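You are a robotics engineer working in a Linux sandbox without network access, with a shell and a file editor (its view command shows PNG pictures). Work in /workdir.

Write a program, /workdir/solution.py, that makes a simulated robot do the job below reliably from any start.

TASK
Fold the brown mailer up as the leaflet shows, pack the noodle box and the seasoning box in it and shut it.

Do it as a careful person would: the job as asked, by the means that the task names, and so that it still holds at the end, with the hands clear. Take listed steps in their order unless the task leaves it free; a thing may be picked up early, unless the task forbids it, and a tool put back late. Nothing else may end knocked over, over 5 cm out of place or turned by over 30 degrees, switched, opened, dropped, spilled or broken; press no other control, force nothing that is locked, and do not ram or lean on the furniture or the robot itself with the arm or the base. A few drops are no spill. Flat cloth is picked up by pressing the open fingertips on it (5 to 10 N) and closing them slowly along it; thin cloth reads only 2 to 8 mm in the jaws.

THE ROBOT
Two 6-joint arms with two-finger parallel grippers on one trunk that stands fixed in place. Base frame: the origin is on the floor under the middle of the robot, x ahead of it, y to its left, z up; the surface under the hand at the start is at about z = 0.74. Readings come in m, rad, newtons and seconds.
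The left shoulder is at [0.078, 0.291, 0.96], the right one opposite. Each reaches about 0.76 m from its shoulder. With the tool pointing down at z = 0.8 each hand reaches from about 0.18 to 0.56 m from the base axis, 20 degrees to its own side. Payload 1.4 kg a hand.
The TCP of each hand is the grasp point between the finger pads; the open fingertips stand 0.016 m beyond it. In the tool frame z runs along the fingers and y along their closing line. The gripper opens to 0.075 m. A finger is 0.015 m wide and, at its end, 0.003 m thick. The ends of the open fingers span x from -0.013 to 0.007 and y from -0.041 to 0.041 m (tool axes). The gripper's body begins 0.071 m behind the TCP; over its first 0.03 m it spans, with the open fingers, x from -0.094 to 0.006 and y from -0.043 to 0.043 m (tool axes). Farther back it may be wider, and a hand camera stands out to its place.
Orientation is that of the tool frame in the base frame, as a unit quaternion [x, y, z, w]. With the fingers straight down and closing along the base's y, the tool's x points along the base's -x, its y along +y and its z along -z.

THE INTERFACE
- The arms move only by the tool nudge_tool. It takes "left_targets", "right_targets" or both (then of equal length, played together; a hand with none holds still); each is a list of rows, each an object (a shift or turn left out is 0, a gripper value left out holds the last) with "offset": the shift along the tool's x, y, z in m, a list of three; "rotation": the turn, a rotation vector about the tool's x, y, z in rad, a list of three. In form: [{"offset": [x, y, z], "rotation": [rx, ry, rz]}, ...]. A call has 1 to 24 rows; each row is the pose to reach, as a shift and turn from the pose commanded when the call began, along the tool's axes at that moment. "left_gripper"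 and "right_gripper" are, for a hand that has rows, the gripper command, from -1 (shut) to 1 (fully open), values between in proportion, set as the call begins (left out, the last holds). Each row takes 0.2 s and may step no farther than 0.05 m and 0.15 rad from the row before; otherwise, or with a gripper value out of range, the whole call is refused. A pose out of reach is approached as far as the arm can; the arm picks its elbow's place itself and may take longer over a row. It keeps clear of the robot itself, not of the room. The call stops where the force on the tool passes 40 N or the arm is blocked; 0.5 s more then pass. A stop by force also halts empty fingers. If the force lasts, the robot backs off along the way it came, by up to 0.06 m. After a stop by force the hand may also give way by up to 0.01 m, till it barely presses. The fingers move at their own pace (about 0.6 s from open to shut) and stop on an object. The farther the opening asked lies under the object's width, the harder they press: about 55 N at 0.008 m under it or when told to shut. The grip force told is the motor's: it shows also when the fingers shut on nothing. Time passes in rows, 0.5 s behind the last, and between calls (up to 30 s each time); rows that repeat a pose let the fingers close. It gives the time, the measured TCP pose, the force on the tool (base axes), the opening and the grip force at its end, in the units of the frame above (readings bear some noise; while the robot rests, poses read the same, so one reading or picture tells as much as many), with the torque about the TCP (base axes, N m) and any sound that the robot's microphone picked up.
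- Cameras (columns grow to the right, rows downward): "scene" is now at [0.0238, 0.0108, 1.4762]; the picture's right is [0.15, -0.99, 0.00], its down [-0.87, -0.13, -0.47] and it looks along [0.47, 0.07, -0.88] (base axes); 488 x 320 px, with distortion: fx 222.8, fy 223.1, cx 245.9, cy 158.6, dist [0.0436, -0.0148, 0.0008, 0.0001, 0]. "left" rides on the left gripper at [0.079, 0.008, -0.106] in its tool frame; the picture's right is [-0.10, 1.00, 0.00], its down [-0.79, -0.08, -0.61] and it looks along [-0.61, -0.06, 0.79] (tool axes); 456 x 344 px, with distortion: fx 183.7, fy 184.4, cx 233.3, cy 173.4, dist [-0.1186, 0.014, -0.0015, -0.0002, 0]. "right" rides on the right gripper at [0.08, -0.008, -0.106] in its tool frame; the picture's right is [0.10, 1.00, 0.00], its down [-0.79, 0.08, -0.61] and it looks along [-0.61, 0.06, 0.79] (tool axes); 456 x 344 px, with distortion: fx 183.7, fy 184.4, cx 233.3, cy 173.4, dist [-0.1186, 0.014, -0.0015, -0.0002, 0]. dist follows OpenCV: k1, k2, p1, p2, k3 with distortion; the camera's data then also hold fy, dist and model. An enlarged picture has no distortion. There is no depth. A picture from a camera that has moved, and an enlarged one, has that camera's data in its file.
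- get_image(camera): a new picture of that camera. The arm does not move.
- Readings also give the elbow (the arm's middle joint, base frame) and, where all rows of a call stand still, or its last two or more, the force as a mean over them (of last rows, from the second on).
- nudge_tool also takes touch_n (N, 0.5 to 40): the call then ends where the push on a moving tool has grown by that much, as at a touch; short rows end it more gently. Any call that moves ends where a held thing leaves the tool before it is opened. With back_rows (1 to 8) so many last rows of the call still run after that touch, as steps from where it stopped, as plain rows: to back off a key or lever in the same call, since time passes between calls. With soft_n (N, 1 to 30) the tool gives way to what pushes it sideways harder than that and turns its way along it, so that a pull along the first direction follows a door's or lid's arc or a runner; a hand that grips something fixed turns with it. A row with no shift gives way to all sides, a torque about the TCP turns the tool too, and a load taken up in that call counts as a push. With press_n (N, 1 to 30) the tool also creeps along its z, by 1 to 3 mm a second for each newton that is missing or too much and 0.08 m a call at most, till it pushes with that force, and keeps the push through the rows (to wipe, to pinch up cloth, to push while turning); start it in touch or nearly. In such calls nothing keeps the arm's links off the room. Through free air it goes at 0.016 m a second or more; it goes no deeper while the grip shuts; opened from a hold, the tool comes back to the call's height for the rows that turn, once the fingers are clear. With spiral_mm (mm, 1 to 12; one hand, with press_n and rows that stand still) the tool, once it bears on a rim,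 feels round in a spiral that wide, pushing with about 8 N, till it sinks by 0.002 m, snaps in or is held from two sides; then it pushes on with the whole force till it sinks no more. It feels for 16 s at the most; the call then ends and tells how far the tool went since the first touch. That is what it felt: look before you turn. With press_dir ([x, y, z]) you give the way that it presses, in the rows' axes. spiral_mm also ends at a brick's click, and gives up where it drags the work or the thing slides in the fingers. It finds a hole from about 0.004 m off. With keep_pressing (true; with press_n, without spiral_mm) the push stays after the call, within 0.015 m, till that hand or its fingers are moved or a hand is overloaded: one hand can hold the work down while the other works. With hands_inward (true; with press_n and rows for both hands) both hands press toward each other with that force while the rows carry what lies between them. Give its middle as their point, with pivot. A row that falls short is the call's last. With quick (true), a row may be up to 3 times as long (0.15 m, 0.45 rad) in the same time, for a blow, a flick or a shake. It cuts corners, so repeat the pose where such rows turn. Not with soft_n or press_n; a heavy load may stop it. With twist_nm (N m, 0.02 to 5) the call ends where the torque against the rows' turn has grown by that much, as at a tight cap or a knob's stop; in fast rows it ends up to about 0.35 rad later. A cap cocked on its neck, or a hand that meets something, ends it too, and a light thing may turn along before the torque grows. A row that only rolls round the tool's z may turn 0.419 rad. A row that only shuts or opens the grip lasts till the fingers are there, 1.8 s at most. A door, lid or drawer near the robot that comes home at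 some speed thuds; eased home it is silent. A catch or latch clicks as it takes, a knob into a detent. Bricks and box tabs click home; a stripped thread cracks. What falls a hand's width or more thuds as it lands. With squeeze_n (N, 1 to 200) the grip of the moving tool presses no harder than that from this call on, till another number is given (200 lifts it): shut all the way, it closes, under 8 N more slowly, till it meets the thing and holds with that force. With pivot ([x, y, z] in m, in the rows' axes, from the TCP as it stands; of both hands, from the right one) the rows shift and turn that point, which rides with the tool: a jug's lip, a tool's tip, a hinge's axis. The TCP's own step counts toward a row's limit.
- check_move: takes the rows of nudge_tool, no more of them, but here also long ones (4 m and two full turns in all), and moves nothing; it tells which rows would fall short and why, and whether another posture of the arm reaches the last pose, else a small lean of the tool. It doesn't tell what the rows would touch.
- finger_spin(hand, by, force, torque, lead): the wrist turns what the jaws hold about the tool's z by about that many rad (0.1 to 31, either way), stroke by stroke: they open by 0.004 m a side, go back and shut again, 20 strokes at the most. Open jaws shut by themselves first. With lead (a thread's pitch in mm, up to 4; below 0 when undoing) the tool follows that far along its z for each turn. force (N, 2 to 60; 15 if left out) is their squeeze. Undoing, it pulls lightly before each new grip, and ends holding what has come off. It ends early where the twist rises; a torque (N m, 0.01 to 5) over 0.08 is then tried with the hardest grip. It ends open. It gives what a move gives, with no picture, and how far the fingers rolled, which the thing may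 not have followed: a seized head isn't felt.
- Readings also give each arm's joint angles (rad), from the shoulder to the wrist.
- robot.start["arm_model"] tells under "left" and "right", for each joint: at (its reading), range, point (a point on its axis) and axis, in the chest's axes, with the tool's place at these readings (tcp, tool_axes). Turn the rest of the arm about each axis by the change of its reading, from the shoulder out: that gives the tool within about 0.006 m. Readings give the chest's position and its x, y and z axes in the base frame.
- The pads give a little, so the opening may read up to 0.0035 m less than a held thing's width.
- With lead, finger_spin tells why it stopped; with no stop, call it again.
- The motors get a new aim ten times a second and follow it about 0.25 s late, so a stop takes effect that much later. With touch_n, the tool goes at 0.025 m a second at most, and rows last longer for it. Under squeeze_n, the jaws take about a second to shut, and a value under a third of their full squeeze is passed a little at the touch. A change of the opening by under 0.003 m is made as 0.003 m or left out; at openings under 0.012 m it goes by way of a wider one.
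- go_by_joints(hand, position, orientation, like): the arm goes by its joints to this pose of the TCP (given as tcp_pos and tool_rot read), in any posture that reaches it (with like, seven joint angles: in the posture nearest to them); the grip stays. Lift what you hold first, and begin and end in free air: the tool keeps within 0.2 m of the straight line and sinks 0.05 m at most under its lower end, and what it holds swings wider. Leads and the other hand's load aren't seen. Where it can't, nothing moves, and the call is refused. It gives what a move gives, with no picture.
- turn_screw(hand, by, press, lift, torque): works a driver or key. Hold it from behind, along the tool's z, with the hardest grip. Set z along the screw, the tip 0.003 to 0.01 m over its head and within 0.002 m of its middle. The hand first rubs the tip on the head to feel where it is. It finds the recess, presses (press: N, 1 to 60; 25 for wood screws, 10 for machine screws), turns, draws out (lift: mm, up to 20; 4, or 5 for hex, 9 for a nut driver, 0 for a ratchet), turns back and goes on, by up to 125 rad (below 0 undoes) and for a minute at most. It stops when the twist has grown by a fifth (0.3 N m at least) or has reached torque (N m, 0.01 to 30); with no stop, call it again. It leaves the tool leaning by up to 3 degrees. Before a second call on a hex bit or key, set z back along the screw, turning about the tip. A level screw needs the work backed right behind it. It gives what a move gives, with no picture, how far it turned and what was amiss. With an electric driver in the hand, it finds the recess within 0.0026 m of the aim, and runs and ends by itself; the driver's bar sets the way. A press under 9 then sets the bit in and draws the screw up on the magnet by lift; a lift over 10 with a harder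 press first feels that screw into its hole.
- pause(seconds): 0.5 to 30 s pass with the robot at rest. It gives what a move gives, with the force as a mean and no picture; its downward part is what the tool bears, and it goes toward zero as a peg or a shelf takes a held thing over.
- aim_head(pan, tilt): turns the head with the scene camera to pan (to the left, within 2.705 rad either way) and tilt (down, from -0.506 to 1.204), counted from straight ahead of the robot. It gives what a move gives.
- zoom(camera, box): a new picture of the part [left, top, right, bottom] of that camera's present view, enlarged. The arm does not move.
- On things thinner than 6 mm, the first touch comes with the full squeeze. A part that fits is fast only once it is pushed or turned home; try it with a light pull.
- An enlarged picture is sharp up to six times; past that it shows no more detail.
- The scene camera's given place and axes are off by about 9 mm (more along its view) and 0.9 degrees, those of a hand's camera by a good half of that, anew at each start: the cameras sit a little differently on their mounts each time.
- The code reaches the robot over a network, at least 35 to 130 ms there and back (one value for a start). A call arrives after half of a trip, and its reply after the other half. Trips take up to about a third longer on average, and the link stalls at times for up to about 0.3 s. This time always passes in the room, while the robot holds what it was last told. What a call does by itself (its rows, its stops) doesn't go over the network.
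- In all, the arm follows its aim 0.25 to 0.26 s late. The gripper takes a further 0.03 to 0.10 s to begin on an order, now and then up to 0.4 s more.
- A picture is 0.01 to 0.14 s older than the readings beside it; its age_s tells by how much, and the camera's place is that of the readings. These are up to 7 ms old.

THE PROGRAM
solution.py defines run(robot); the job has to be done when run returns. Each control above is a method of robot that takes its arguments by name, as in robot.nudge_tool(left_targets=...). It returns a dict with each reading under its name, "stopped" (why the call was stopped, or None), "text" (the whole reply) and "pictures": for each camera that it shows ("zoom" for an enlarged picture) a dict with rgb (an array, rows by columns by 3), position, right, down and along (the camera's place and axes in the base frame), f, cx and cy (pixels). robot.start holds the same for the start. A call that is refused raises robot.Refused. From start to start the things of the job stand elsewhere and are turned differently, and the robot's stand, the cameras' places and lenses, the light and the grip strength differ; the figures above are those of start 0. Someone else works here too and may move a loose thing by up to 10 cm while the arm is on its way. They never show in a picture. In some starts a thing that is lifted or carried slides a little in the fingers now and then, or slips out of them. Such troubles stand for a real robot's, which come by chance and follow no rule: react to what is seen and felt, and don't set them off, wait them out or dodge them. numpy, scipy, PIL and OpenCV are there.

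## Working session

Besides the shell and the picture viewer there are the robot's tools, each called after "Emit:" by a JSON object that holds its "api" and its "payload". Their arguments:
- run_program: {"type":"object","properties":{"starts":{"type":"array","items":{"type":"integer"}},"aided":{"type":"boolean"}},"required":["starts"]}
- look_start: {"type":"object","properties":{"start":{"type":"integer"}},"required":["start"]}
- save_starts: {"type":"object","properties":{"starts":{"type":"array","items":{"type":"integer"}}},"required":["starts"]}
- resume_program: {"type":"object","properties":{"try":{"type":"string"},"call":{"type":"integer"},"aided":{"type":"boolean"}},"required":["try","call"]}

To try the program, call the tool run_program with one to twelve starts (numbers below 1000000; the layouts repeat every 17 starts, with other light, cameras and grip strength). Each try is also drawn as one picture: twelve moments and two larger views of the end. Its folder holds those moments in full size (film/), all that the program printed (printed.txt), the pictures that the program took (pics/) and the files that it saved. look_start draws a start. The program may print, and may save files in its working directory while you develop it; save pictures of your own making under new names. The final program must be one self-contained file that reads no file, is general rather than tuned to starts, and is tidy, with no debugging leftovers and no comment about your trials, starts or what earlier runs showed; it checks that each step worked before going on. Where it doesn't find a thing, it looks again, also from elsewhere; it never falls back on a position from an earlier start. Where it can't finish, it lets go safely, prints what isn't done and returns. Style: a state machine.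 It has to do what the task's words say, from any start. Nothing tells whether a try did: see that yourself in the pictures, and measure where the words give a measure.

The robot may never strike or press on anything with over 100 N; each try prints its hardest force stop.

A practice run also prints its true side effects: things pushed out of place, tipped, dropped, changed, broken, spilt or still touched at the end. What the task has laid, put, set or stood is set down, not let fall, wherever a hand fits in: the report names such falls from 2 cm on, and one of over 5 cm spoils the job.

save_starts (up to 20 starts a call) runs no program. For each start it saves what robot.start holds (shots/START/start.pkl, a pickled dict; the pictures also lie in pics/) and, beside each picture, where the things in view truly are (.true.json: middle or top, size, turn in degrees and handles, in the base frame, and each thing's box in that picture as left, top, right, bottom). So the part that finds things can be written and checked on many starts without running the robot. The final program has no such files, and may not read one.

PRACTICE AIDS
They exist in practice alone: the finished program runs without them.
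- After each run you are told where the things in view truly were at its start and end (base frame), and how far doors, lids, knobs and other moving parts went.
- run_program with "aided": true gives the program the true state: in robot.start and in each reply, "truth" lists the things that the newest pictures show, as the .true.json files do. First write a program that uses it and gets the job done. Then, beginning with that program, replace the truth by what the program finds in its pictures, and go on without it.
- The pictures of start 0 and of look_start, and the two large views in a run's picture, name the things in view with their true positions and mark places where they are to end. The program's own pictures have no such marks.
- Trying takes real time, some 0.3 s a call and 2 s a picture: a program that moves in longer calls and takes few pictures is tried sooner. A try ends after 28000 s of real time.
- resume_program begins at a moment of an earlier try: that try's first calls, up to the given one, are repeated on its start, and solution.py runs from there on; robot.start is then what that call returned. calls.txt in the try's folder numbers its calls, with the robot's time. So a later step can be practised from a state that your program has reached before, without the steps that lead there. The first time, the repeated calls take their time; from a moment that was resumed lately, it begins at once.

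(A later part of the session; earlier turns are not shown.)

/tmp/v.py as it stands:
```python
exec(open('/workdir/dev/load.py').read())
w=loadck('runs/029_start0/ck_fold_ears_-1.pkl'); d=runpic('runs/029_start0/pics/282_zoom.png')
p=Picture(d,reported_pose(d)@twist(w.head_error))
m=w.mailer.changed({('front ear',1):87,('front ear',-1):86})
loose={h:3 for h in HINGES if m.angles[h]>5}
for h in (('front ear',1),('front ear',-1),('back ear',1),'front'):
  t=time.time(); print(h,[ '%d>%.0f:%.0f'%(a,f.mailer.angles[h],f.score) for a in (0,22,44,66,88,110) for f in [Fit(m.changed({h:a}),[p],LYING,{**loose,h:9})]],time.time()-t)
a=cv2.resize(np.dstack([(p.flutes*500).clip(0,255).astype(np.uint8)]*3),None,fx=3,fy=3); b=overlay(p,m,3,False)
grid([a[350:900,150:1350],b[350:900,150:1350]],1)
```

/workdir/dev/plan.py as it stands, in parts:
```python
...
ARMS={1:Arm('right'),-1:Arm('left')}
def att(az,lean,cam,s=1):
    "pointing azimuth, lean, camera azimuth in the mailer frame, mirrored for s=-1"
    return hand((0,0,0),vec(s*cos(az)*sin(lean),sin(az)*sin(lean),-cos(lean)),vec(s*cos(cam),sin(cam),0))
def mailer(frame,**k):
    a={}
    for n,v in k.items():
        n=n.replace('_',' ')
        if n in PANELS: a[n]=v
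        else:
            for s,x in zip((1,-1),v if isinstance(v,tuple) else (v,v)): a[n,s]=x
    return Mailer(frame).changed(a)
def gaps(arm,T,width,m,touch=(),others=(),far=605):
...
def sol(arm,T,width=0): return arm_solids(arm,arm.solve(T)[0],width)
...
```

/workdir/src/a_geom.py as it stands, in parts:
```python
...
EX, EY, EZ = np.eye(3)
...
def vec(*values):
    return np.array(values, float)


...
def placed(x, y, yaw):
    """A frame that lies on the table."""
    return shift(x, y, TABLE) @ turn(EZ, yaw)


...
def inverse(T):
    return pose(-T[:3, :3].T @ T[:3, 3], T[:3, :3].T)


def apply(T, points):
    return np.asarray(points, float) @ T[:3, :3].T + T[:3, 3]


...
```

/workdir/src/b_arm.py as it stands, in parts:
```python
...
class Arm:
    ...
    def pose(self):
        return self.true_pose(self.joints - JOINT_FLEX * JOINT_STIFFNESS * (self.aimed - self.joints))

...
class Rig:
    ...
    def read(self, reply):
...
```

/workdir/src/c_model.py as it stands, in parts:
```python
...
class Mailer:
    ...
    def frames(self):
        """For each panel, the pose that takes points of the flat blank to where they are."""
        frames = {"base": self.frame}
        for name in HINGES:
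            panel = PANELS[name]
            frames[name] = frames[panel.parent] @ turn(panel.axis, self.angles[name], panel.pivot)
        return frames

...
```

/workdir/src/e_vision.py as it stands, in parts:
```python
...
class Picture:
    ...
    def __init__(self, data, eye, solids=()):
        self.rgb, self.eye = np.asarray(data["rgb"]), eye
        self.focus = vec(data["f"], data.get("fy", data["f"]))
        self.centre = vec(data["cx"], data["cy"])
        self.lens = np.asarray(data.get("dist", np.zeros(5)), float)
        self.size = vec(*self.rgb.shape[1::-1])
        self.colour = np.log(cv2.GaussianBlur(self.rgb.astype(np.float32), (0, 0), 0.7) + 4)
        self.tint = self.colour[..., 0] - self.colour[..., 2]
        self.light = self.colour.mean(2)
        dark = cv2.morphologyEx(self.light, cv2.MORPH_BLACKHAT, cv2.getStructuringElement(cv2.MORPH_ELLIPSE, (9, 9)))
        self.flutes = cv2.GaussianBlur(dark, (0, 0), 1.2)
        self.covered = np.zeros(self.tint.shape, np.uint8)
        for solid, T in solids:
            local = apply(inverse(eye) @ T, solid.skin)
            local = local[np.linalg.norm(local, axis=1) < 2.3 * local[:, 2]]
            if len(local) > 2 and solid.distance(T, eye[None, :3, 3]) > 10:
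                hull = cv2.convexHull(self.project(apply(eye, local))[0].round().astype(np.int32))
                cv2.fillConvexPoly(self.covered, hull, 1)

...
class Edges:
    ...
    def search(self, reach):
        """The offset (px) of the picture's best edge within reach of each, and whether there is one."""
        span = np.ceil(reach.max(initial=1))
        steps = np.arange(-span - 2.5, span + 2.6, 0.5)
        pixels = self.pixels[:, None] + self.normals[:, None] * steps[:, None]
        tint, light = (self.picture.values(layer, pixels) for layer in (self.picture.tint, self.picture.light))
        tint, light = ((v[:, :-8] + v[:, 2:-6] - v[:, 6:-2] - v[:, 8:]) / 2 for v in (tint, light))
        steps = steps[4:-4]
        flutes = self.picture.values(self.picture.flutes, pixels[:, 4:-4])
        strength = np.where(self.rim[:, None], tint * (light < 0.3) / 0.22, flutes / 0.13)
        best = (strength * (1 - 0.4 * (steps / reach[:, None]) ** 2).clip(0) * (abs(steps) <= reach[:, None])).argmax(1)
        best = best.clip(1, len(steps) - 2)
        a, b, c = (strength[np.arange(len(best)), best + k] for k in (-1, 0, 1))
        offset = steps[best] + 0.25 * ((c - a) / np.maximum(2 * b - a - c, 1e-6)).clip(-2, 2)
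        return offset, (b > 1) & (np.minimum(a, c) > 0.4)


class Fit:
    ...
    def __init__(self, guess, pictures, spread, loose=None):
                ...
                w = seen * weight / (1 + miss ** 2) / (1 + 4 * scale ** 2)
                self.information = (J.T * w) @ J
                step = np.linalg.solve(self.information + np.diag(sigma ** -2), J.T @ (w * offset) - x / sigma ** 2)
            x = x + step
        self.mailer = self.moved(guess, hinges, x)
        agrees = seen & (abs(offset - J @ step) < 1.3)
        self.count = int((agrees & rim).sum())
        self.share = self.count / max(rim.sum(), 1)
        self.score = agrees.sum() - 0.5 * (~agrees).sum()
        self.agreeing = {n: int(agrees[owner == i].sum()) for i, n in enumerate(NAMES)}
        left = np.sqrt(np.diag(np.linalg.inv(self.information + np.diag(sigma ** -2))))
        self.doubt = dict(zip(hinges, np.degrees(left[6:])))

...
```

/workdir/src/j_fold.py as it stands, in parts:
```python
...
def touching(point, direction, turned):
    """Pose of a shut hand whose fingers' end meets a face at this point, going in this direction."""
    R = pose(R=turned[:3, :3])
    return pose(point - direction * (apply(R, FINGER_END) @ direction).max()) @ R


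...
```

View /tmp/a.png

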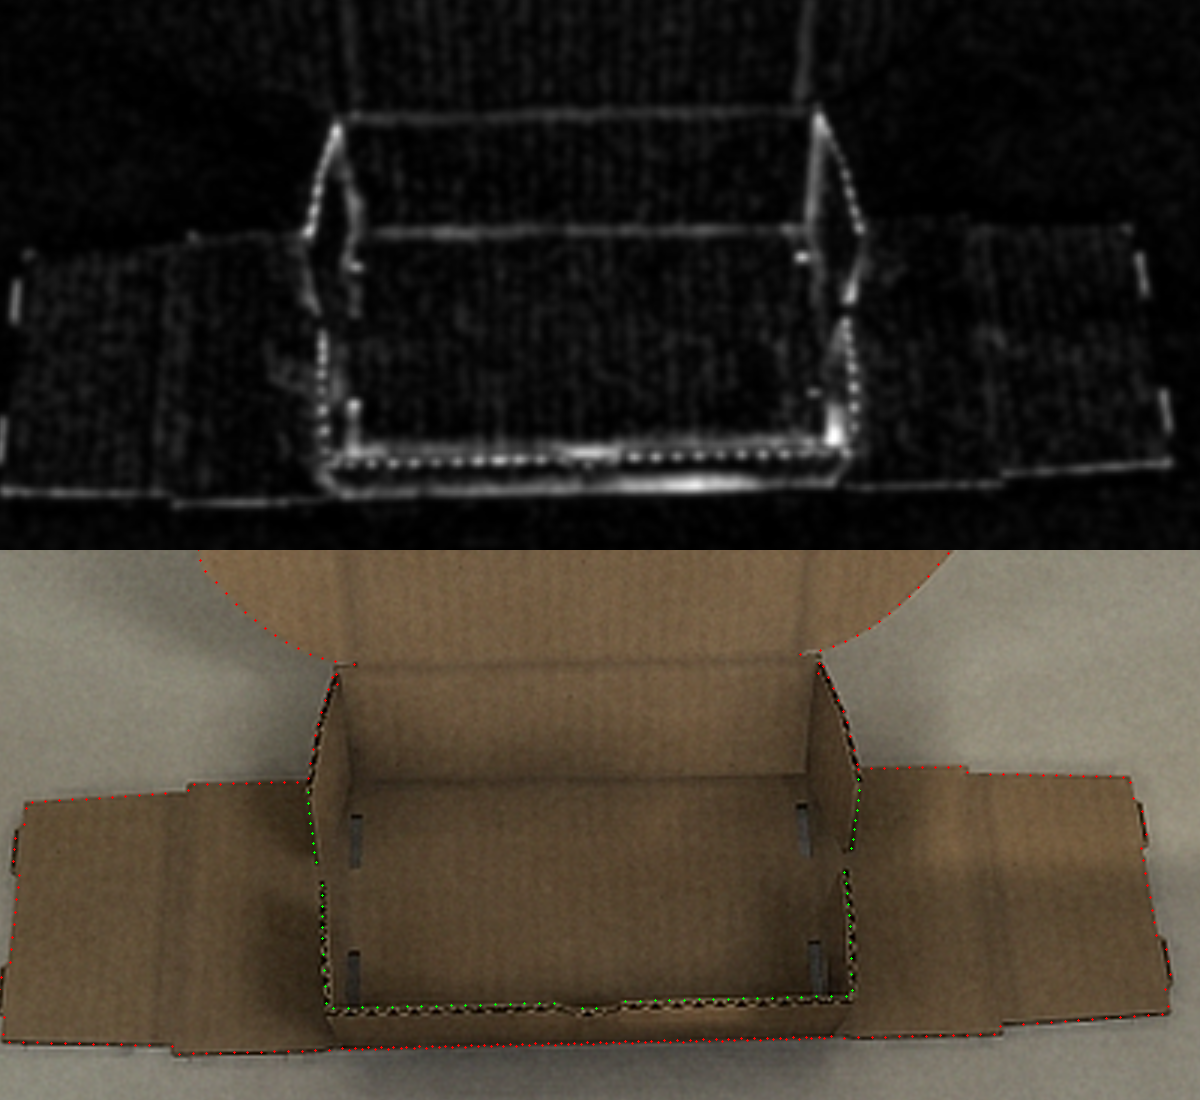

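```bash
cd /workdir && python3 - <<'E'
p='src/e_vision.py'; s=open(p).read()
a=s.index("        dark = cv2.morph"); b=s.index("        self.covered = np.zeros")
s=s[:a]+'''        self.flutes = cv2.GaussianBlur(abs(self.light - cv2.GaussianBlur(self.light, (0, 0), 1.2)), (0, 0), 1.3)
'''+s[b:]
s=s.replace("flutes / 0.13","flutes / 0.035")
open(p,'w').write(s)
E
sed -i 's/p.flutes\*500/p.flutes*2000/' /tmp/v.py; python3 /tmp/v.py
```

```text
('front ear', 1) ['0>-2:380', '22>22:374', '44>44:371', '66>86:386', '88>87:386', '110>112:372'] 0.5784397125244141
('front ear', -1) ['0>-3:378', '22>22:372', '44>44:370', '66>86:388', '88>86:386', '110>112:375'] 0.5529766082763672
('back ear', 1) ['0>0:354', '22>22:357', '44>44:360', '66>78:386', '88>79:386', '110>101:366'] 0.5561025142669678
front ['0>-0:244', '22>19:247', '44>79:387', '66>79:387', '88>79:386', '110>101:320'] 0.6001114845275879
```

View /tmp/a.png

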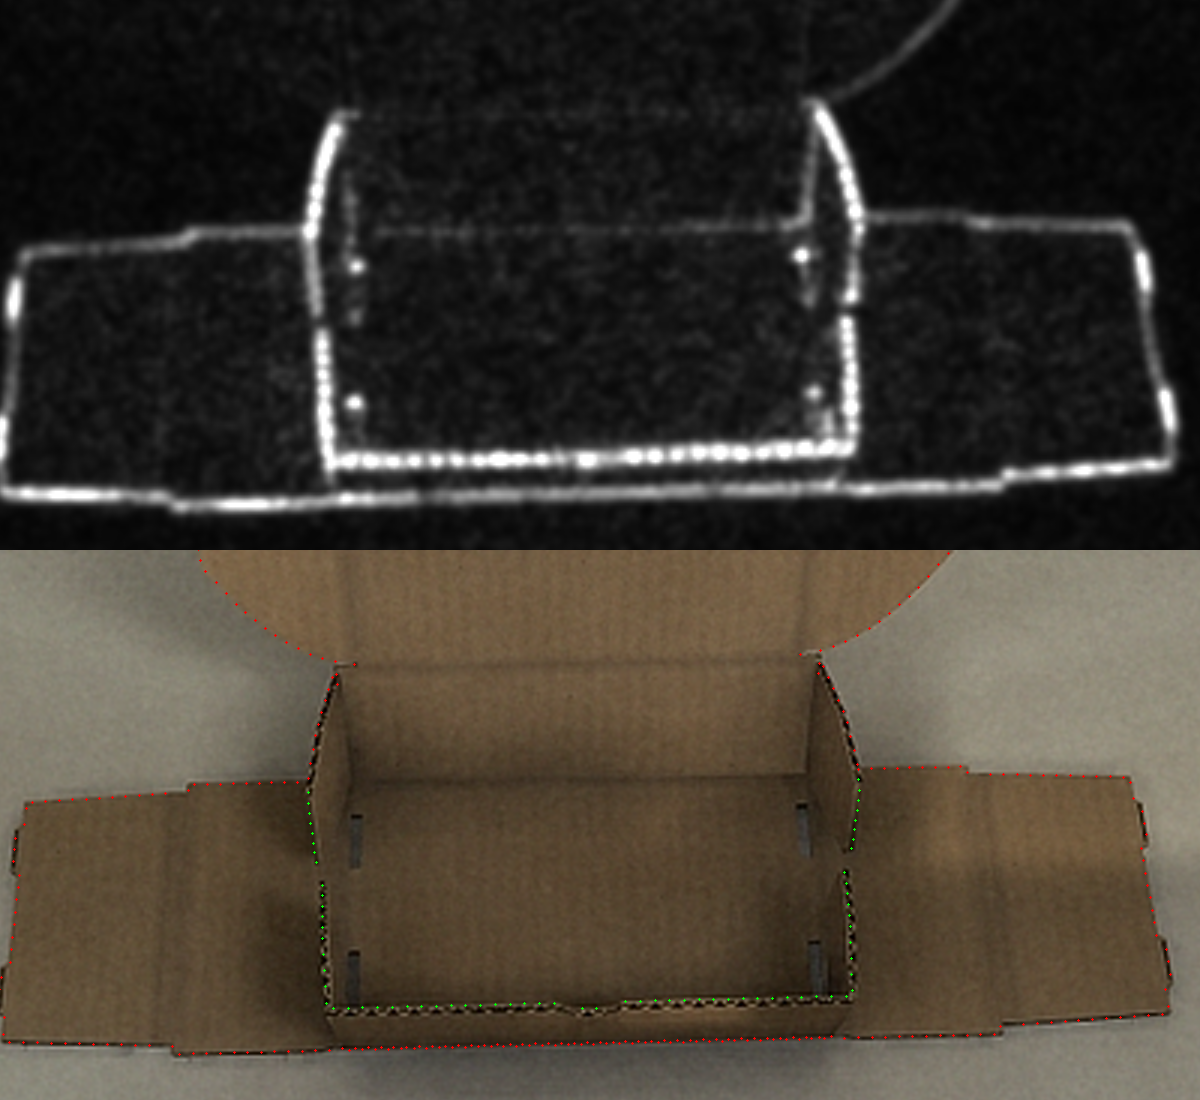

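```bash
cd /workdir && python3 - <<'E'
p='src/e_vision.py'; s=open(p).read()
s=s.replace("flutes / 0.035)","flutes * (abs(tint) < 0.3))")
s=s.replace('''        self.flutes = cv2.GaussianBlur(abs(self.light - cv2.GaussianBlur(self.light, (0, 0), 1.2)), (0, 0), 1.3)
''','''        grain = cv2.GaussianBlur(abs(self.light - cv2.GaussianBlur(self.light, (0, 0), 1.2)), (0, 0), 1.3)
        self.flutes = grain / (0.018 + 2 * np.median(grain))
''')
s=s.replace("self.score = agrees.sum() - 0.5 * (~agrees).sum()","self.score = np.where(agrees, np.where(rim, 1, 1.5), -0.5).sum()")
open(p,'w').write(s)
E
python3 /tmp/v.py
cat > /tmp/t8.py <<'E'
exec(open('/workdir/dev/plan.py').read())
F=placed(380,0,-90); P,H=ARMS[1],ARMS[-1]
def M(a,b,back=84): return mailer(F,back=back,flap=22,front=84,front_ear=85,back_ear=85,outer=(a,90),top=(b/2,90),inner=(b/2,90))
def roller(a,b,w=52,lean=30,Y=0):
    fr=M(a,b).frames()['inner',1]; p=apply(inverse(F)@fr,(168.2+42,Y,0)); return F@pose(p+(w/2+2)*EX)@att(90,lean,270)
touch=[(n,1) for n in ('outer','top','inner')]
Rs=[roller(a,b) for a,b in ((52,25),(90,45),(90,90),(90,125))]
for (a,b),T in zip(((52,25),(90,45),(90,90),(90,125)),Rs): print(a,b,gaps(P,T,52,M(a,b,88),touch+[('front ear',1),('back ear',1)]).round(1))
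T=F@pose((95,0,18))@att(90,30,270); print('end',gaps(P,T,10,M(90,180,88),touch+[('front ear',1),('back ear',1)]).round(1))
O=[sol(P,T,52) for T in Rs[2:]]; res=[]
for X in (-50,-35,-20):
    for Y in (-12,-4,4):
      for az in (20,40,60):
        for lean in (22,30,38):
          for cam in (270,245,220,195):
            g=gaps(H,F@touching(vec(X,Y,3),-EZ,att(az,lean,cam)),0,M(90,90),['base'],O); res.append((min(g[0],g[1],g[3],g[4]/1.5),X,Y,az,lean,cam,g))
for r in sorted(res,key=lambda r:-r[0])[:8]: print(r)
E
python3 /tmp/t8.py
```

```text
('front ear', 1) ['0>-2:410', '22>22:404', '44>44:401', '66>86:420', '88>87:420', '110>111:402'] 0.6022472381591797
('front ear', -1) ['0>-3:407', '22>22:402', '44>44:400', '66>86:422', '88>86:420', '110>112:406'] 0.6105949878692627
('back ear', 1) ['0>0:384', '22>22:388', '44>44:390', '66>78:420', '88>79:421', '110>101:401'] 0.5918357372283936
front ['0>-0:252', '22>19:261', '44>79:422', '66>79:420', '88>79:420', '110>101:332'] 0.5358397960662842
52 25 [43.9 38.7  0.1 41.6 99. ]
90 45 [56.   4.7  9.3 40.7 99. ]
90 90 [55.6  8.8 19.  42.1 99. ]
90 125 [52.6  6.7  7.9 40.7 99. ]
end [49.3 10.9  0.3 36.7 99. ]
(np.float64(7.458945981963848), -35, -12, 20, 30, 195, array([54.39,  9.29, 22.53, 24.5 , 11.19]))
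(np.float64(6.299293599951966), -35, -4, 20, 30, 195, array([56.23,  6.3 , 22.33, 24.5 , 11.97]))
(np.float64(6.004663954269286), -35, 4, 40, 30, 220, array([55.47,  6.74, 24.31, 24.65,  9.01]))
(np.float64(5.5419990937039145), -50, -12, 20, 22, 195, array([60.56,  5.54, 33.49, 26.07, 11.43]))
(np.float64(5.21217242667602), -20, -12, 60, 30, 270, array([51.65,  6.16, 23.9 , 23.82,  7.82]))
(np.float64(4.981171981005668), -50, -12, 60, 22, 270, array([56.34,  4.98, 25.76, 25.59, 19.47]))
(np.float64(4.922248006618137), -35, -12, 40, 30, 220, array([51.99,  7.35, 24.46, 24.65,  7.38]))
(np.float64(4.878644623565132), -35, -4, 40, 30, 220, array([53.71,  6.68, 23.91, 24.65,  7.32]))
```

```bash
cd /workdir && ls -la src dev && cat src/a_geom.py src/b_arm.py src/c_model.py
```

```text
dev:
total 1692
drwxr-xr-x 2 agent agent    4096 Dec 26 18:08 .
drwxr-xr-x 8 agent agent    4096 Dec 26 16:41 ..
-rw-r--r-- 1 agent agent 1617603 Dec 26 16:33 blank_raw.png
-rw-r--r-- 1 agent agent     511 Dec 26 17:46 build.py
-rw-r--r-- 1 agent agent    1282 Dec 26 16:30 cal.py
-rw-r--r-- 1 agent agent     242 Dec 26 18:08 common.py
-rw-r--r-- 1 agent agent    1051 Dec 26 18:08 dry.py
-rw-r--r-- 1 agent agent     897 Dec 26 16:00 e1.py
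-rw-r--r-- 1 agent agent    1402 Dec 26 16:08 e2.py
-rw-r--r-- 1 agent agent    1061 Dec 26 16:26 e3.py
-rw-r--r-- 1 agent agent     800 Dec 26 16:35 e4.py
-rw-r--r-- 1 agent agent    1468 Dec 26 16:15 ex.py
-rw-r--r-- 1 agent agent    3446 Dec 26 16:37 fit0.py
-rw-r--r-- 1 agent agent    2229 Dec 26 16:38 fit1.py
-rw-r--r-- 1 agent agent    4799 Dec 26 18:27 hooks.py
-rw-r--r-- 1 agent agent    1489 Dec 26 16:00 kin.py
-rw-r--r-- 1 agent agent     190 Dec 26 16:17 last.sh
-rw-r--r-- 1 agent agent    3038 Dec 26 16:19 lib0.py
-rw-r--r-- 1 agent agent    1711 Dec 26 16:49 load.py
-rw-r--r-- 1 agent agent     113 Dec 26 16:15 mk.sh
-rw-r--r-- 1 agent agent    1448 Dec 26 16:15 mock.py
-rw-r--r-- 1 agent agent     634 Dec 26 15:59 mont.py
-rw-r--r-- 1 agent agent    2177 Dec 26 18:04 plan.py
-rw-r--r-- 1 agent agent     917 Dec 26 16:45 x1.py
-rw-r--r-- 1 agent agent     995 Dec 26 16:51 x2.py
-rw-r--r-- 1 agent agent    1719 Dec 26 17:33 x3.py
-rw-r--r-- 1 agent agent     121 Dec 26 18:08 x4.py
-rw-r--r-- 1 agent agent    1006 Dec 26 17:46 x5.py

src:
total 104
drwxr-xr-x 2 agent agent 4096 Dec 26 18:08 .
drwxr-xr-x 8 agent agent 4096 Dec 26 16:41 ..
-rw-r--r-- 1 agent agent 2659 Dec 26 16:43 a_geom.py
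-rw-r--r-- 1 agent agent 9215 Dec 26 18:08 b_arm.py
-rw-r--r-- 1 agent agent 5690 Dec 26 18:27 c_model.py
-rw-r--r-- 1 agent agent 6479 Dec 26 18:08 d_body.py
-rw-r--r-- 1 agent agent 9393 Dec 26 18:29 e_vision.py
-rw-r--r-- 1 agent agent 3109 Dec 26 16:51 f_calib.py
-rw-r--r-- 1 agent agent 6486 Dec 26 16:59 g_survey.py
-rw-r--r-- 1 agent agent 9055 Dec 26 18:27 h_work.py
-rw-r--r-- 1 agent agent 8952 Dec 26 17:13 i_place.py
-rw-r--r-- 1 agent agent 6946 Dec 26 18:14 j_fold.py
-rw-r--r-- 1 agent agent 5491 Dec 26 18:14 k_steps.py
"""Folds a roll-end mailer, packs the noodle box and the seasoning box in it and shuts it.

Lengths are in mm, hinge angles in degrees, poses 4 x 4 matrices. A hand's pose is that of the
point between the ends of its fingers. The mailer's frame lies on the table under the middle of
its base, with x along the base, y toward the lid and z up.
"""
import cv2
import numpy as np
from scipy.ndimage import map_coordinates
from scipy.optimize import least_squares
from scipy.spatial import ConvexHull
from scipy.spatial.transform import Rotation

# ---------------------------------------------------------------- geometry

EX, EY, EZ = np.eye(3)
TABLE = 740.0


def vec(*values):
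    return np.array(values, float)


def unit(v):
    v = np.asarray(v, float)
    return v / np.linalg.norm(v, axis=-1, keepdims=True)


def sin(degrees):
    return np.sin(np.radians(degrees))


def cos(degrees):
    return np.cos(np.radians(degrees))


def wrap(degrees):
    return (degrees + 180) % 360 - 180


def rotation(w):
    """Matrix of the rotation vector w (rad)."""
    return cv2.Rodrigues(np.asarray(w, float))[0]


def rotation_vector(R):
    return Rotation.from_matrix(R[:3, :3]).as_rotvec()


def pose(p=(0, 0, 0), R=None):
    T = np.eye(4)
    T[:3, 3] = p
    if R is not None:
        T[:3, :3] = R
    return T


def shift(x=0.0, y=0.0, z=0.0):
    return pose((x, y, z))


def turn(axis, degrees, about=(0, 0, 0)):
    R = rotation(unit(axis) * np.radians(degrees))
    return pose(about - R @ np.asarray(about, float), R)


def placed(x, y, yaw):
    """A frame that lies on the table."""
    return shift(x, y, TABLE) @ turn(EZ, yaw)


def yaw_of(T):
    return np.degrees(np.arctan2(T[1, 0], T[0, 0]))


def inverse(T):
    return pose(-T[:3, :3].T @ T[:3, 3], T[:3, :3].T)


def apply(T, points):
    return np.asarray(points, float) @ T[:3, :3].T + T[:3, 3]


def twist(x):
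    return pose(x[:3], rotation(x[3:]))


def untwist(T):
    return np.r_[T[:3, 3], rotation_vector(T)]


def between(A, B, t):
    w = rotation_vector(A[:3, :3].T @ B[:3, :3])
    return pose(A[:3, 3] + t * (B[:3, 3] - A[:3, 3]), A[:3, :3] @ rotation(w * t))


def apart(A, B):
    """Distance (mm) and angle (degrees) between two poses."""
    x = untwist(inverse(A) @ B)
    return np.linalg.norm(x[:3]), np.degrees(np.linalg.norm(x[3:]))


def hand(at, pointing, camera):
    """Pose of a hand with its fingers along `pointing` and its camera on the side `camera`."""
    z = unit(pointing)
    x = unit(camera - z * np.dot(camera, z))
    return pose(at, np.column_stack([x, np.cross(z, x), z]))


class Trouble(Exception):
    """A step has not gone as it should."""


# ---------------------------------------------------------------- arms

JOINT_LOW = vec(-2.58, -1.535, 0.035, -1.535, 0.035, -2.059)
JOINT_HIGH = vec(3.01, 2.059, 3.054, 1.535, 3.106, 2.059)
JOINT_STIFFNESS = vec(270, 330, 230, 19, 17.5, 14)
JOINT_FLEX = vec(0.0006, 0.0006, 0.0006, 0.009, 0.009, 0.009)
JOINT_FRICTION = vec(0.7, 2.2, 1.6, 0.18, 0.14, 0.14)
UPPER_ARM, FOREARM, WRIST_LINK = 264.0, vec(245, 0, 60), 74.0
WRIST_TO_TIP = vec(44, 0, 182.3)
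TIP_TO_TCP = shift(z=-16)
FINGERS_DOWN = np.diag([-1.0, 1.0, -1.0])
FULL_WIDTH = 75.0
WORK_CENTRE = shift(370, 0, 780)


def about_x(a):
    c, s = np.cos(a), np.sin(a)
    return np.array([[1, 0, 0], [0, c, -s], [0, s, c]])


def about_y(a):
    c, s = np.cos(a), np.sin(a)
    return np.array([[c, 0, s], [0, 1, 0], [-s, 0, c]])


def about_z(a):
    c, s = np.cos(a), np.sin(a)
    return np.array([[c, -s, 0], [s, c, 0], [0, 0, 1]])


class Arm:
    """Kinematics of one arm, as its motors read and as it truly stands.

    `errors` holds the offsets of the six joints, of the arm's base and of the hand's camera.
    """

    def __init__(self, name):
        self.name = name
        self.side = 1.0 if name == "left" else -1.0
        self.base = vec(60, 300 * self.side, 960)
        self.errors = np.zeros(18)
        self.joints = self.aimed = self.force = self.width = self.mount = self.ends = None

    def links(self, q):
        """Frames of the upper arm, the forearm, the wrist link and the hand."""
        s = self.side
        swing = about_z(-s * q[0])
        upper = pose(self.base + 20 * swing[:, 0], swing @ about_y(q[1]))
        fore = pose(apply(upper, UPPER_ARM * EZ), swing @ about_y(q[1] + q[2] - np.pi / 2))
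        wrist = pose(apply(fore, FOREARM), swing @ about_y(q[1] + q[2] + q[3] - np.pi))
        R = wrist[:3, :3] @ about_x(s * (q[4] - np.pi / 2)) @ about_z(s * q[5]) @ FINGERS_DOWN
        return upper, fore, wrist, pose(apply(wrist, -WRIST_LINK * EZ) + R @ WRIST_TO_TIP, R)

    def forward(self, q):
        return self.links(q)[3]

    def backward(self, T):
        """Joint angles for a pose, and by how much the arm could stretch further (mm)."""
        s, R = self.side, T[:3, :3]
        w = T[:3, 3] - R @ WRIST_TO_TIP - self.base
        azimuth = np.arctan2(w[1], w[0])
        M = about_z(-azimuth) @ R @ FINGERS_DOWN
        pitch = np.arctan2(M[0, 2], M[2, 2])
        lean = np.arcsin(np.clip(-M[1, 2], -1, 1))
        roll = np.arctan2(M[1, 0], M[1, 1])
        x = np.hypot(w[0], w[1]) - 20 + WRIST_LINK * np.sin(pitch)
        z = w[2] + WRIST_LINK * np.cos(pitch)
        a, b, d = UPPER_ARM, np.hypot(FOREARM[0], FOREARM[2]), np.hypot(x, z)
        bend = np.arccos(np.clip((d * d - a * a - b * b) / (2 * a * b), -1, 1))
        q1 = np.arctan2(x, z) - np.arctan2(b * np.sin(bend), a + b * np.cos(bend))
        q2 = bend + np.arctan2(FOREARM[2], FOREARM[0])
        q3 = (pitch - q1 - q2) % (2 * np.pi) - np.pi
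        return vec(-s * azimuth, q1, q2, q3, s * lean + np.pi / 2, s * roll), a + b - d

    def base_error(self, errors=None):
        errors = self.errors if errors is None else errors
        return WORK_CENTRE @ twist(errors[6:12]) @ inverse(WORK_CENTRE)

    def true_pose(self, q, errors=None):
        errors = self.errors if errors is None else errors
        return self.base_error(errors) @ self.forward(q + errors[:6])

    def camera_pose(self, q, errors=None):
        errors = self.errors if errors is None else errors
        return self.true_pose(q, errors) @ self.mount @ twist(errors[12:])

    def solve(self, T):
        """Joint readings at which the hand truly has the pose T, and their margin (rad)."""
        q, spare = self.backward(inverse(self.base_error()) @ T)
        q = q - self.errors[:6]
        return q, min((q - JOINT_LOW).min(), (JOINT_HIGH - q).min(), spare / 100)

    def margin(self, poses):
        return min(self.solve(T)[1] for T in poses)

    def levers(self, q):
        """The torque (N m) on each joint for each newton at the fingers' end."""
        here = self.true_pose(q)[:3, 3]
        return np.array([self.true_pose(q + d)[:3, 3] - here for d in 1e-3 * np.eye(6)])

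    def pushing(self, T, force):
        """The pose to command so that the soft arm stands at T while it pushes with this force (N)."""
        q = self.solve(T)[0]
        return self.true_pose(q + self.levers(q) @ force * (1 / JOINT_STIFFNESS + JOINT_FLEX))

    @property
    def push(self):
        """The force with which the fingers' end pushes, as told by how far the joints give."""
        torques = JOINT_STIFFNESS * (self.aimed - self.joints) / JOINT_FRICTION
        return np.linalg.lstsq(self.levers(self.joints) / JOINT_FRICTION[:, None], torques, rcond=None)[0]

    @property
    def pose(self):
        return self.true_pose(self.joints - JOINT_FLEX * JOINT_STIFFNESS * (self.aimed - self.joints))

    @property
    def aim(self):
        return self.true_pose(self.aimed)


class Rig:
    """The robot's controls, in true poses."""

    def __init__(self, robot):
        self.robot = robot
        self.left, self.right = self.arms = Arm("left"), Arm("right")
        self.heard = ""
        self.read(robot.start)
        self.settle()

    def settle(self):
        """After a stop, as at the start, the arms are told to be where they are."""
        for arm in self.arms:
            arm.aimed = arm.joints

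    def other(self, arm):
        return self.right if arm is self.left else self.left

    def read(self, reply):
        for arm in self.arms:
            R = Rotation.from_quat(reply[arm.name + "_tool_rot"]).as_matrix()
            tcp = pose(1000 * np.asarray(reply[arm.name + "_tcp_pos"]), R)
            arm.joints = arm.backward(tcp @ inverse(TIP_TO_TCP))[0]
            arm.force = np.asarray(reply[arm.name + "_contact_force"], float)
            arm.width = 1000 * reply[arm.name + "_gripper_width"]
        self.heard += reply["text"]
        return reply

    def play(self, tracks, widths=None, **options):
        """Runs rows of joint angles ({arm: rows}) to their end."""
        count = max(len(rows) for rows in tracks.values())
        for first in range(0, count, 24):
            call, ends = dict(options), {}
            for arm, rows in tracks.items():
                rows = (rows + rows[-1:] * count)[first:min(first + 24, count)]
                origin = inverse(arm.forward(arm.aimed) @ TIP_TO_TCP)
                steps = [untwist(origin @ arm.forward(q) @ TIP_TO_TCP) for q in rows]
                call[arm.name + "_targets"] = [
                    {"offset": (x[:3] / 1000).tolist(), "rotation": x[3:].tolist()} for x in steps]
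                if widths and arm in widths:
                    call[arm.name + "_gripper"] = float(np.clip(2 * widths[arm] / FULL_WIDTH - 1, -1, 1))
                ends[arm] = rows[-1]
            reply = self.read(self.robot.nudge_tool(**call))
            if reply["stopped"] or "short by" in reply["text"]:
                self.settle()
                raise Trouble("a move was cut short: %s" % (reply["stopped"] or "out of reach"))
            for arm in tracks:
                arm.aimed = ends[arm]

    def rows(self, ways, step=40.0, swing=7.5):
        """Joint rows along straight lines through the poses in {arm: poses}, played together."""
        count = max(len(way) for way in ways.values())
        ways = {arm: [arm.aim] + (list(way) + [way[-1]] * count)[:count] for arm, way in ways.items()}
        tracks = {arm: [] for arm in ways}
        for i in range(count):
            gaps = np.array([apart(way[i], way[i + 1]) for way in ways.values()])
            n = max(1, int(np.ceil((gaps / (step, swing)).max())))
            for arm, way in ways.items():
                for k in range(1, n + 1):
                    q, margin = arm.solve(between(way[i], way[i + 1], k / n))
                    if margin < 0:
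                        raise Trouble("a pose lies out of the %s arm's reach" % arm.name)
                    tracks[arm].append(q)
        return tracks

    def move(self, ways, widths=None, step=40.0, swing=7.5, rest=0, **options):
        tracks = self.rows(ways, step, swing)
        self.play({arm: rows + rows[-1:] * rest for arm, rows in tracks.items()}, widths, **options)

    def sweep(self, goals, widths=None, rest=0):
        """Goes through the joint angles in {arm: list of angles} on straight lines of the joints."""
        tracks = {}
        for arm, way in goals.items():
            rows = [arm.aimed]
            for goal in way:
                start, n = rows[-1], 1
                while True:
                    line = [start + (goal - start) * k / n for k in range(n + 1)]
                    poses = [arm.forward(q) for q in line]
                    worst = (np.array([apart(A, B) for A, B in zip(poses, poses[1:])]) / (44, 8)).max()
                    if worst <= 1:
                        break
                    n = max(n + 1, int(n * worst))
                rows += line[1:]
            tracks[arm] = rows[1:] + rows[-1:] * rest
        self.play(tracks, widths)

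    def grip(self, widths, rows=3, **options):
        self.play({arm: [arm.aimed] * rows for arm in widths}, widths, **options)


# ---------------------------------------------------------------- the mailer

CARD = 3.0
WALL_Y, SIDE_X, EAR_X, WING_X = 59.0, 98.0, 95.0, 87.3
TOP_X, INNER_X, LID_Y, FLAP_Y = 161.4, 168.2, 122.0, 237.0


class Panel:
    """A flat part of the blank: its outline and the crease by which it hangs on its parent."""

    def __init__(self, parent, pivot, outward, outline, holes=()):
        self.parent = parent
        self.pivot = vec(*pivot, CARD / 2)
        self.outward = vec(*outward, 0)
        self.axis = np.cross(self.outward, EZ)
        outline = np.array(outline, float)
        if cv2.contourArea(outline.astype(np.float32), True) < 0:
            outline = outline[::-1]
        self.outline = outline
        hull = cv2.convexHull(outline.astype(np.float32))[:, 0].astype(float)
        along = unit(np.roll(hull, -1, 0) - hull)
        self.sides = np.column_stack([along[:, 1], -along[:, 0]])
        self.limits = (self.sides * hull).sum(1)
        self.points, self.normals = self.sample(outline)
        self.holes = [self.sample(np.array(hole, float)) for hole in holes]

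    @staticmethod
    def sample(outline, spacing=5.0):
        """Points along the straight edges of an outline, with their outward normals."""
        points, normals = [], []
        for a, b in zip(outline, np.roll(outline, -1, 0)):
            length = np.linalg.norm(b - a)
            if length > 9:
                t = (b - a) / length
                for u in np.linspace(2.5, length - 2.5, max(2, int(length / spacing))):
                    points.append((*(a + t * u), CARD / 2))
                    normals.append((t[1], -t[0], 0))
        return np.array(points), np.array(normals)

    def outside(self, points):
        """How far points of the blank's plane lie outside the panel (below 0: inside)."""
        return (points[..., :2] @ self.sides.T - self.limits).max(-1)


def mirrored(half):
    return half + [(-x, y) for x, y in half[::-1]]


def make_panels():
    panels = {
        "base": Panel(None, (0, 0), (0, 1), mirrored([(SIDE_X, -WALL_Y), (SIDE_X, WALL_Y)])),
        "front": Panel("base", (0, -WALL_Y), (0, -1), mirrored(
            [(5, -112.5), (9.5, -117), (10.4, -121), (EAR_X, -121), (EAR_X, -WALL_Y)])),
        "back": Panel("base", (0, WALL_Y), (0, 1), mirrored([(EAR_X, WALL_Y), (EAR_X, LID_Y)])),
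        "lid": Panel("back", (0, LID_Y), (0, 1), mirrored([(WING_X, LID_Y), (WING_X, FLAP_Y)])),
        "flap": Panel("lid", (0, FLAP_Y), (0, 1), mirrored(
            [(82.3, FLAP_Y), (82.4, 271.3), (78.4, 284.4), (69.8, 291.2), (60, 293.6)])),
    }
    ear = [(EAR_X, 62.2), (145.2, 62.2), (149.3, 66.2), (149.3, 103.7), (124.8, 117.4), (EAR_X, 119.7)]
    inner = [(INNER_X, 55.9), (228, 52.8), (228, 40.5), (231, 39), (231, 23.5), (228, 22)]
    sided = {
        "front ear": ("front", EAR_X, [(x, -y) for x, y in ear]),
        "back ear": ("back", EAR_X, ear),
        "outer": ("base", SIDE_X, [(SIDE_X, -59.7), (TOP_X, -59.7), (TOP_X, 59.7), (SIDE_X, 59.7)]),
        "top": ("outer", TOP_X, [(TOP_X, -56.2), (INNER_X, -55.9), (INNER_X, 55.9), (TOP_X, 56.2)]),
        "inner": ("top", INNER_X, inner + [(x, -y) for x, y in inner[::-1]]),
        "wing": ("lid", WING_X, [(WING_X, 124.5), (102, 129), (115, 138), (128.5, 153.5), (140.7, 173.6),
                                 (140.9, 210.5), (WING_X, 229.9)]),
    }
    for s in (1, -1):
        for name, (parent, x, outline) in sided.items():
            parent = (parent, s) if parent in sided else parent
            panels[name, s] = Panel(parent, (s * x, 0), (s, 0), [(s * x, y) for x, y in outline])
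    return panels


PANELS = make_panels()
NAMES = list(PANELS)
HINGES = NAMES[1:]


def cut_edges(name):
    """Which points on a panel's outline lie on a cut edge, not on a crease."""
    points, cut = PANELS[name].points, True
    for hinge in HINGES:
        if name in (hinge, PANELS[hinge].parent):
            cut &= abs((points - PANELS[hinge].pivot) @ PANELS[hinge].outward) > 1
    return cut


CUT = np.concatenate([cut_edges(name) for name in NAMES])


def hangs_on(name, hinge):
    return name is not None and (name == hinge or hangs_on(PANELS[name].parent, hinge))


class Mailer:
    """Where the mailer lies and how far each crease is folded."""

    def __init__(self, frame, angles=None):
        self.frame = frame
        self.angles = dict(angles or dict.fromkeys(HINGES, 0.0))

    def changed(self, angles=None, frame=None):
        return Mailer(self.frame if frame is None else frame, {**self.angles, **(angles or {})})

    def frames(self):
        """For each panel, the pose that takes points of the flat blank to where they are."""
        frames = {"base": self.frame}
        for name in HINGES:
            panel = PANELS[name]
            frames[name] = frames[panel.parent] @ turn(panel.axis, self.angles[name], panel.pivot)
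        return frames

    def corners(self):
        frames = self.frames()
        return np.vstack([apply(frames[n], np.insert(p.outline, 2, CARD / 2, 1)) for n, p in PANELS.items()])


def cast(frames, eye, points):
    """For rays from the eye through points: the first panel hit (-1: none) and how far along."""
    nearest, hit = np.full(len(points), np.inf), np.full(len(points), -1)
    for i, (name, panel) in enumerate(PANELS.items()):
        back = inverse(frames[name])
        origin = apply(back, eye)
        rays = apply(back, points) - origin
        t = (CARD / 2 - origin[2]) / np.where(abs(rays[:, 2]) < 1e-6, 1e-6, rays[:, 2])
        closer = (t > 0) & (t < nearest) & (panel.outside(origin + rays * t[:, None]) < 0.3)
        nearest[closer], hit[closer] = t[closer], i
    return hit, nearest
```

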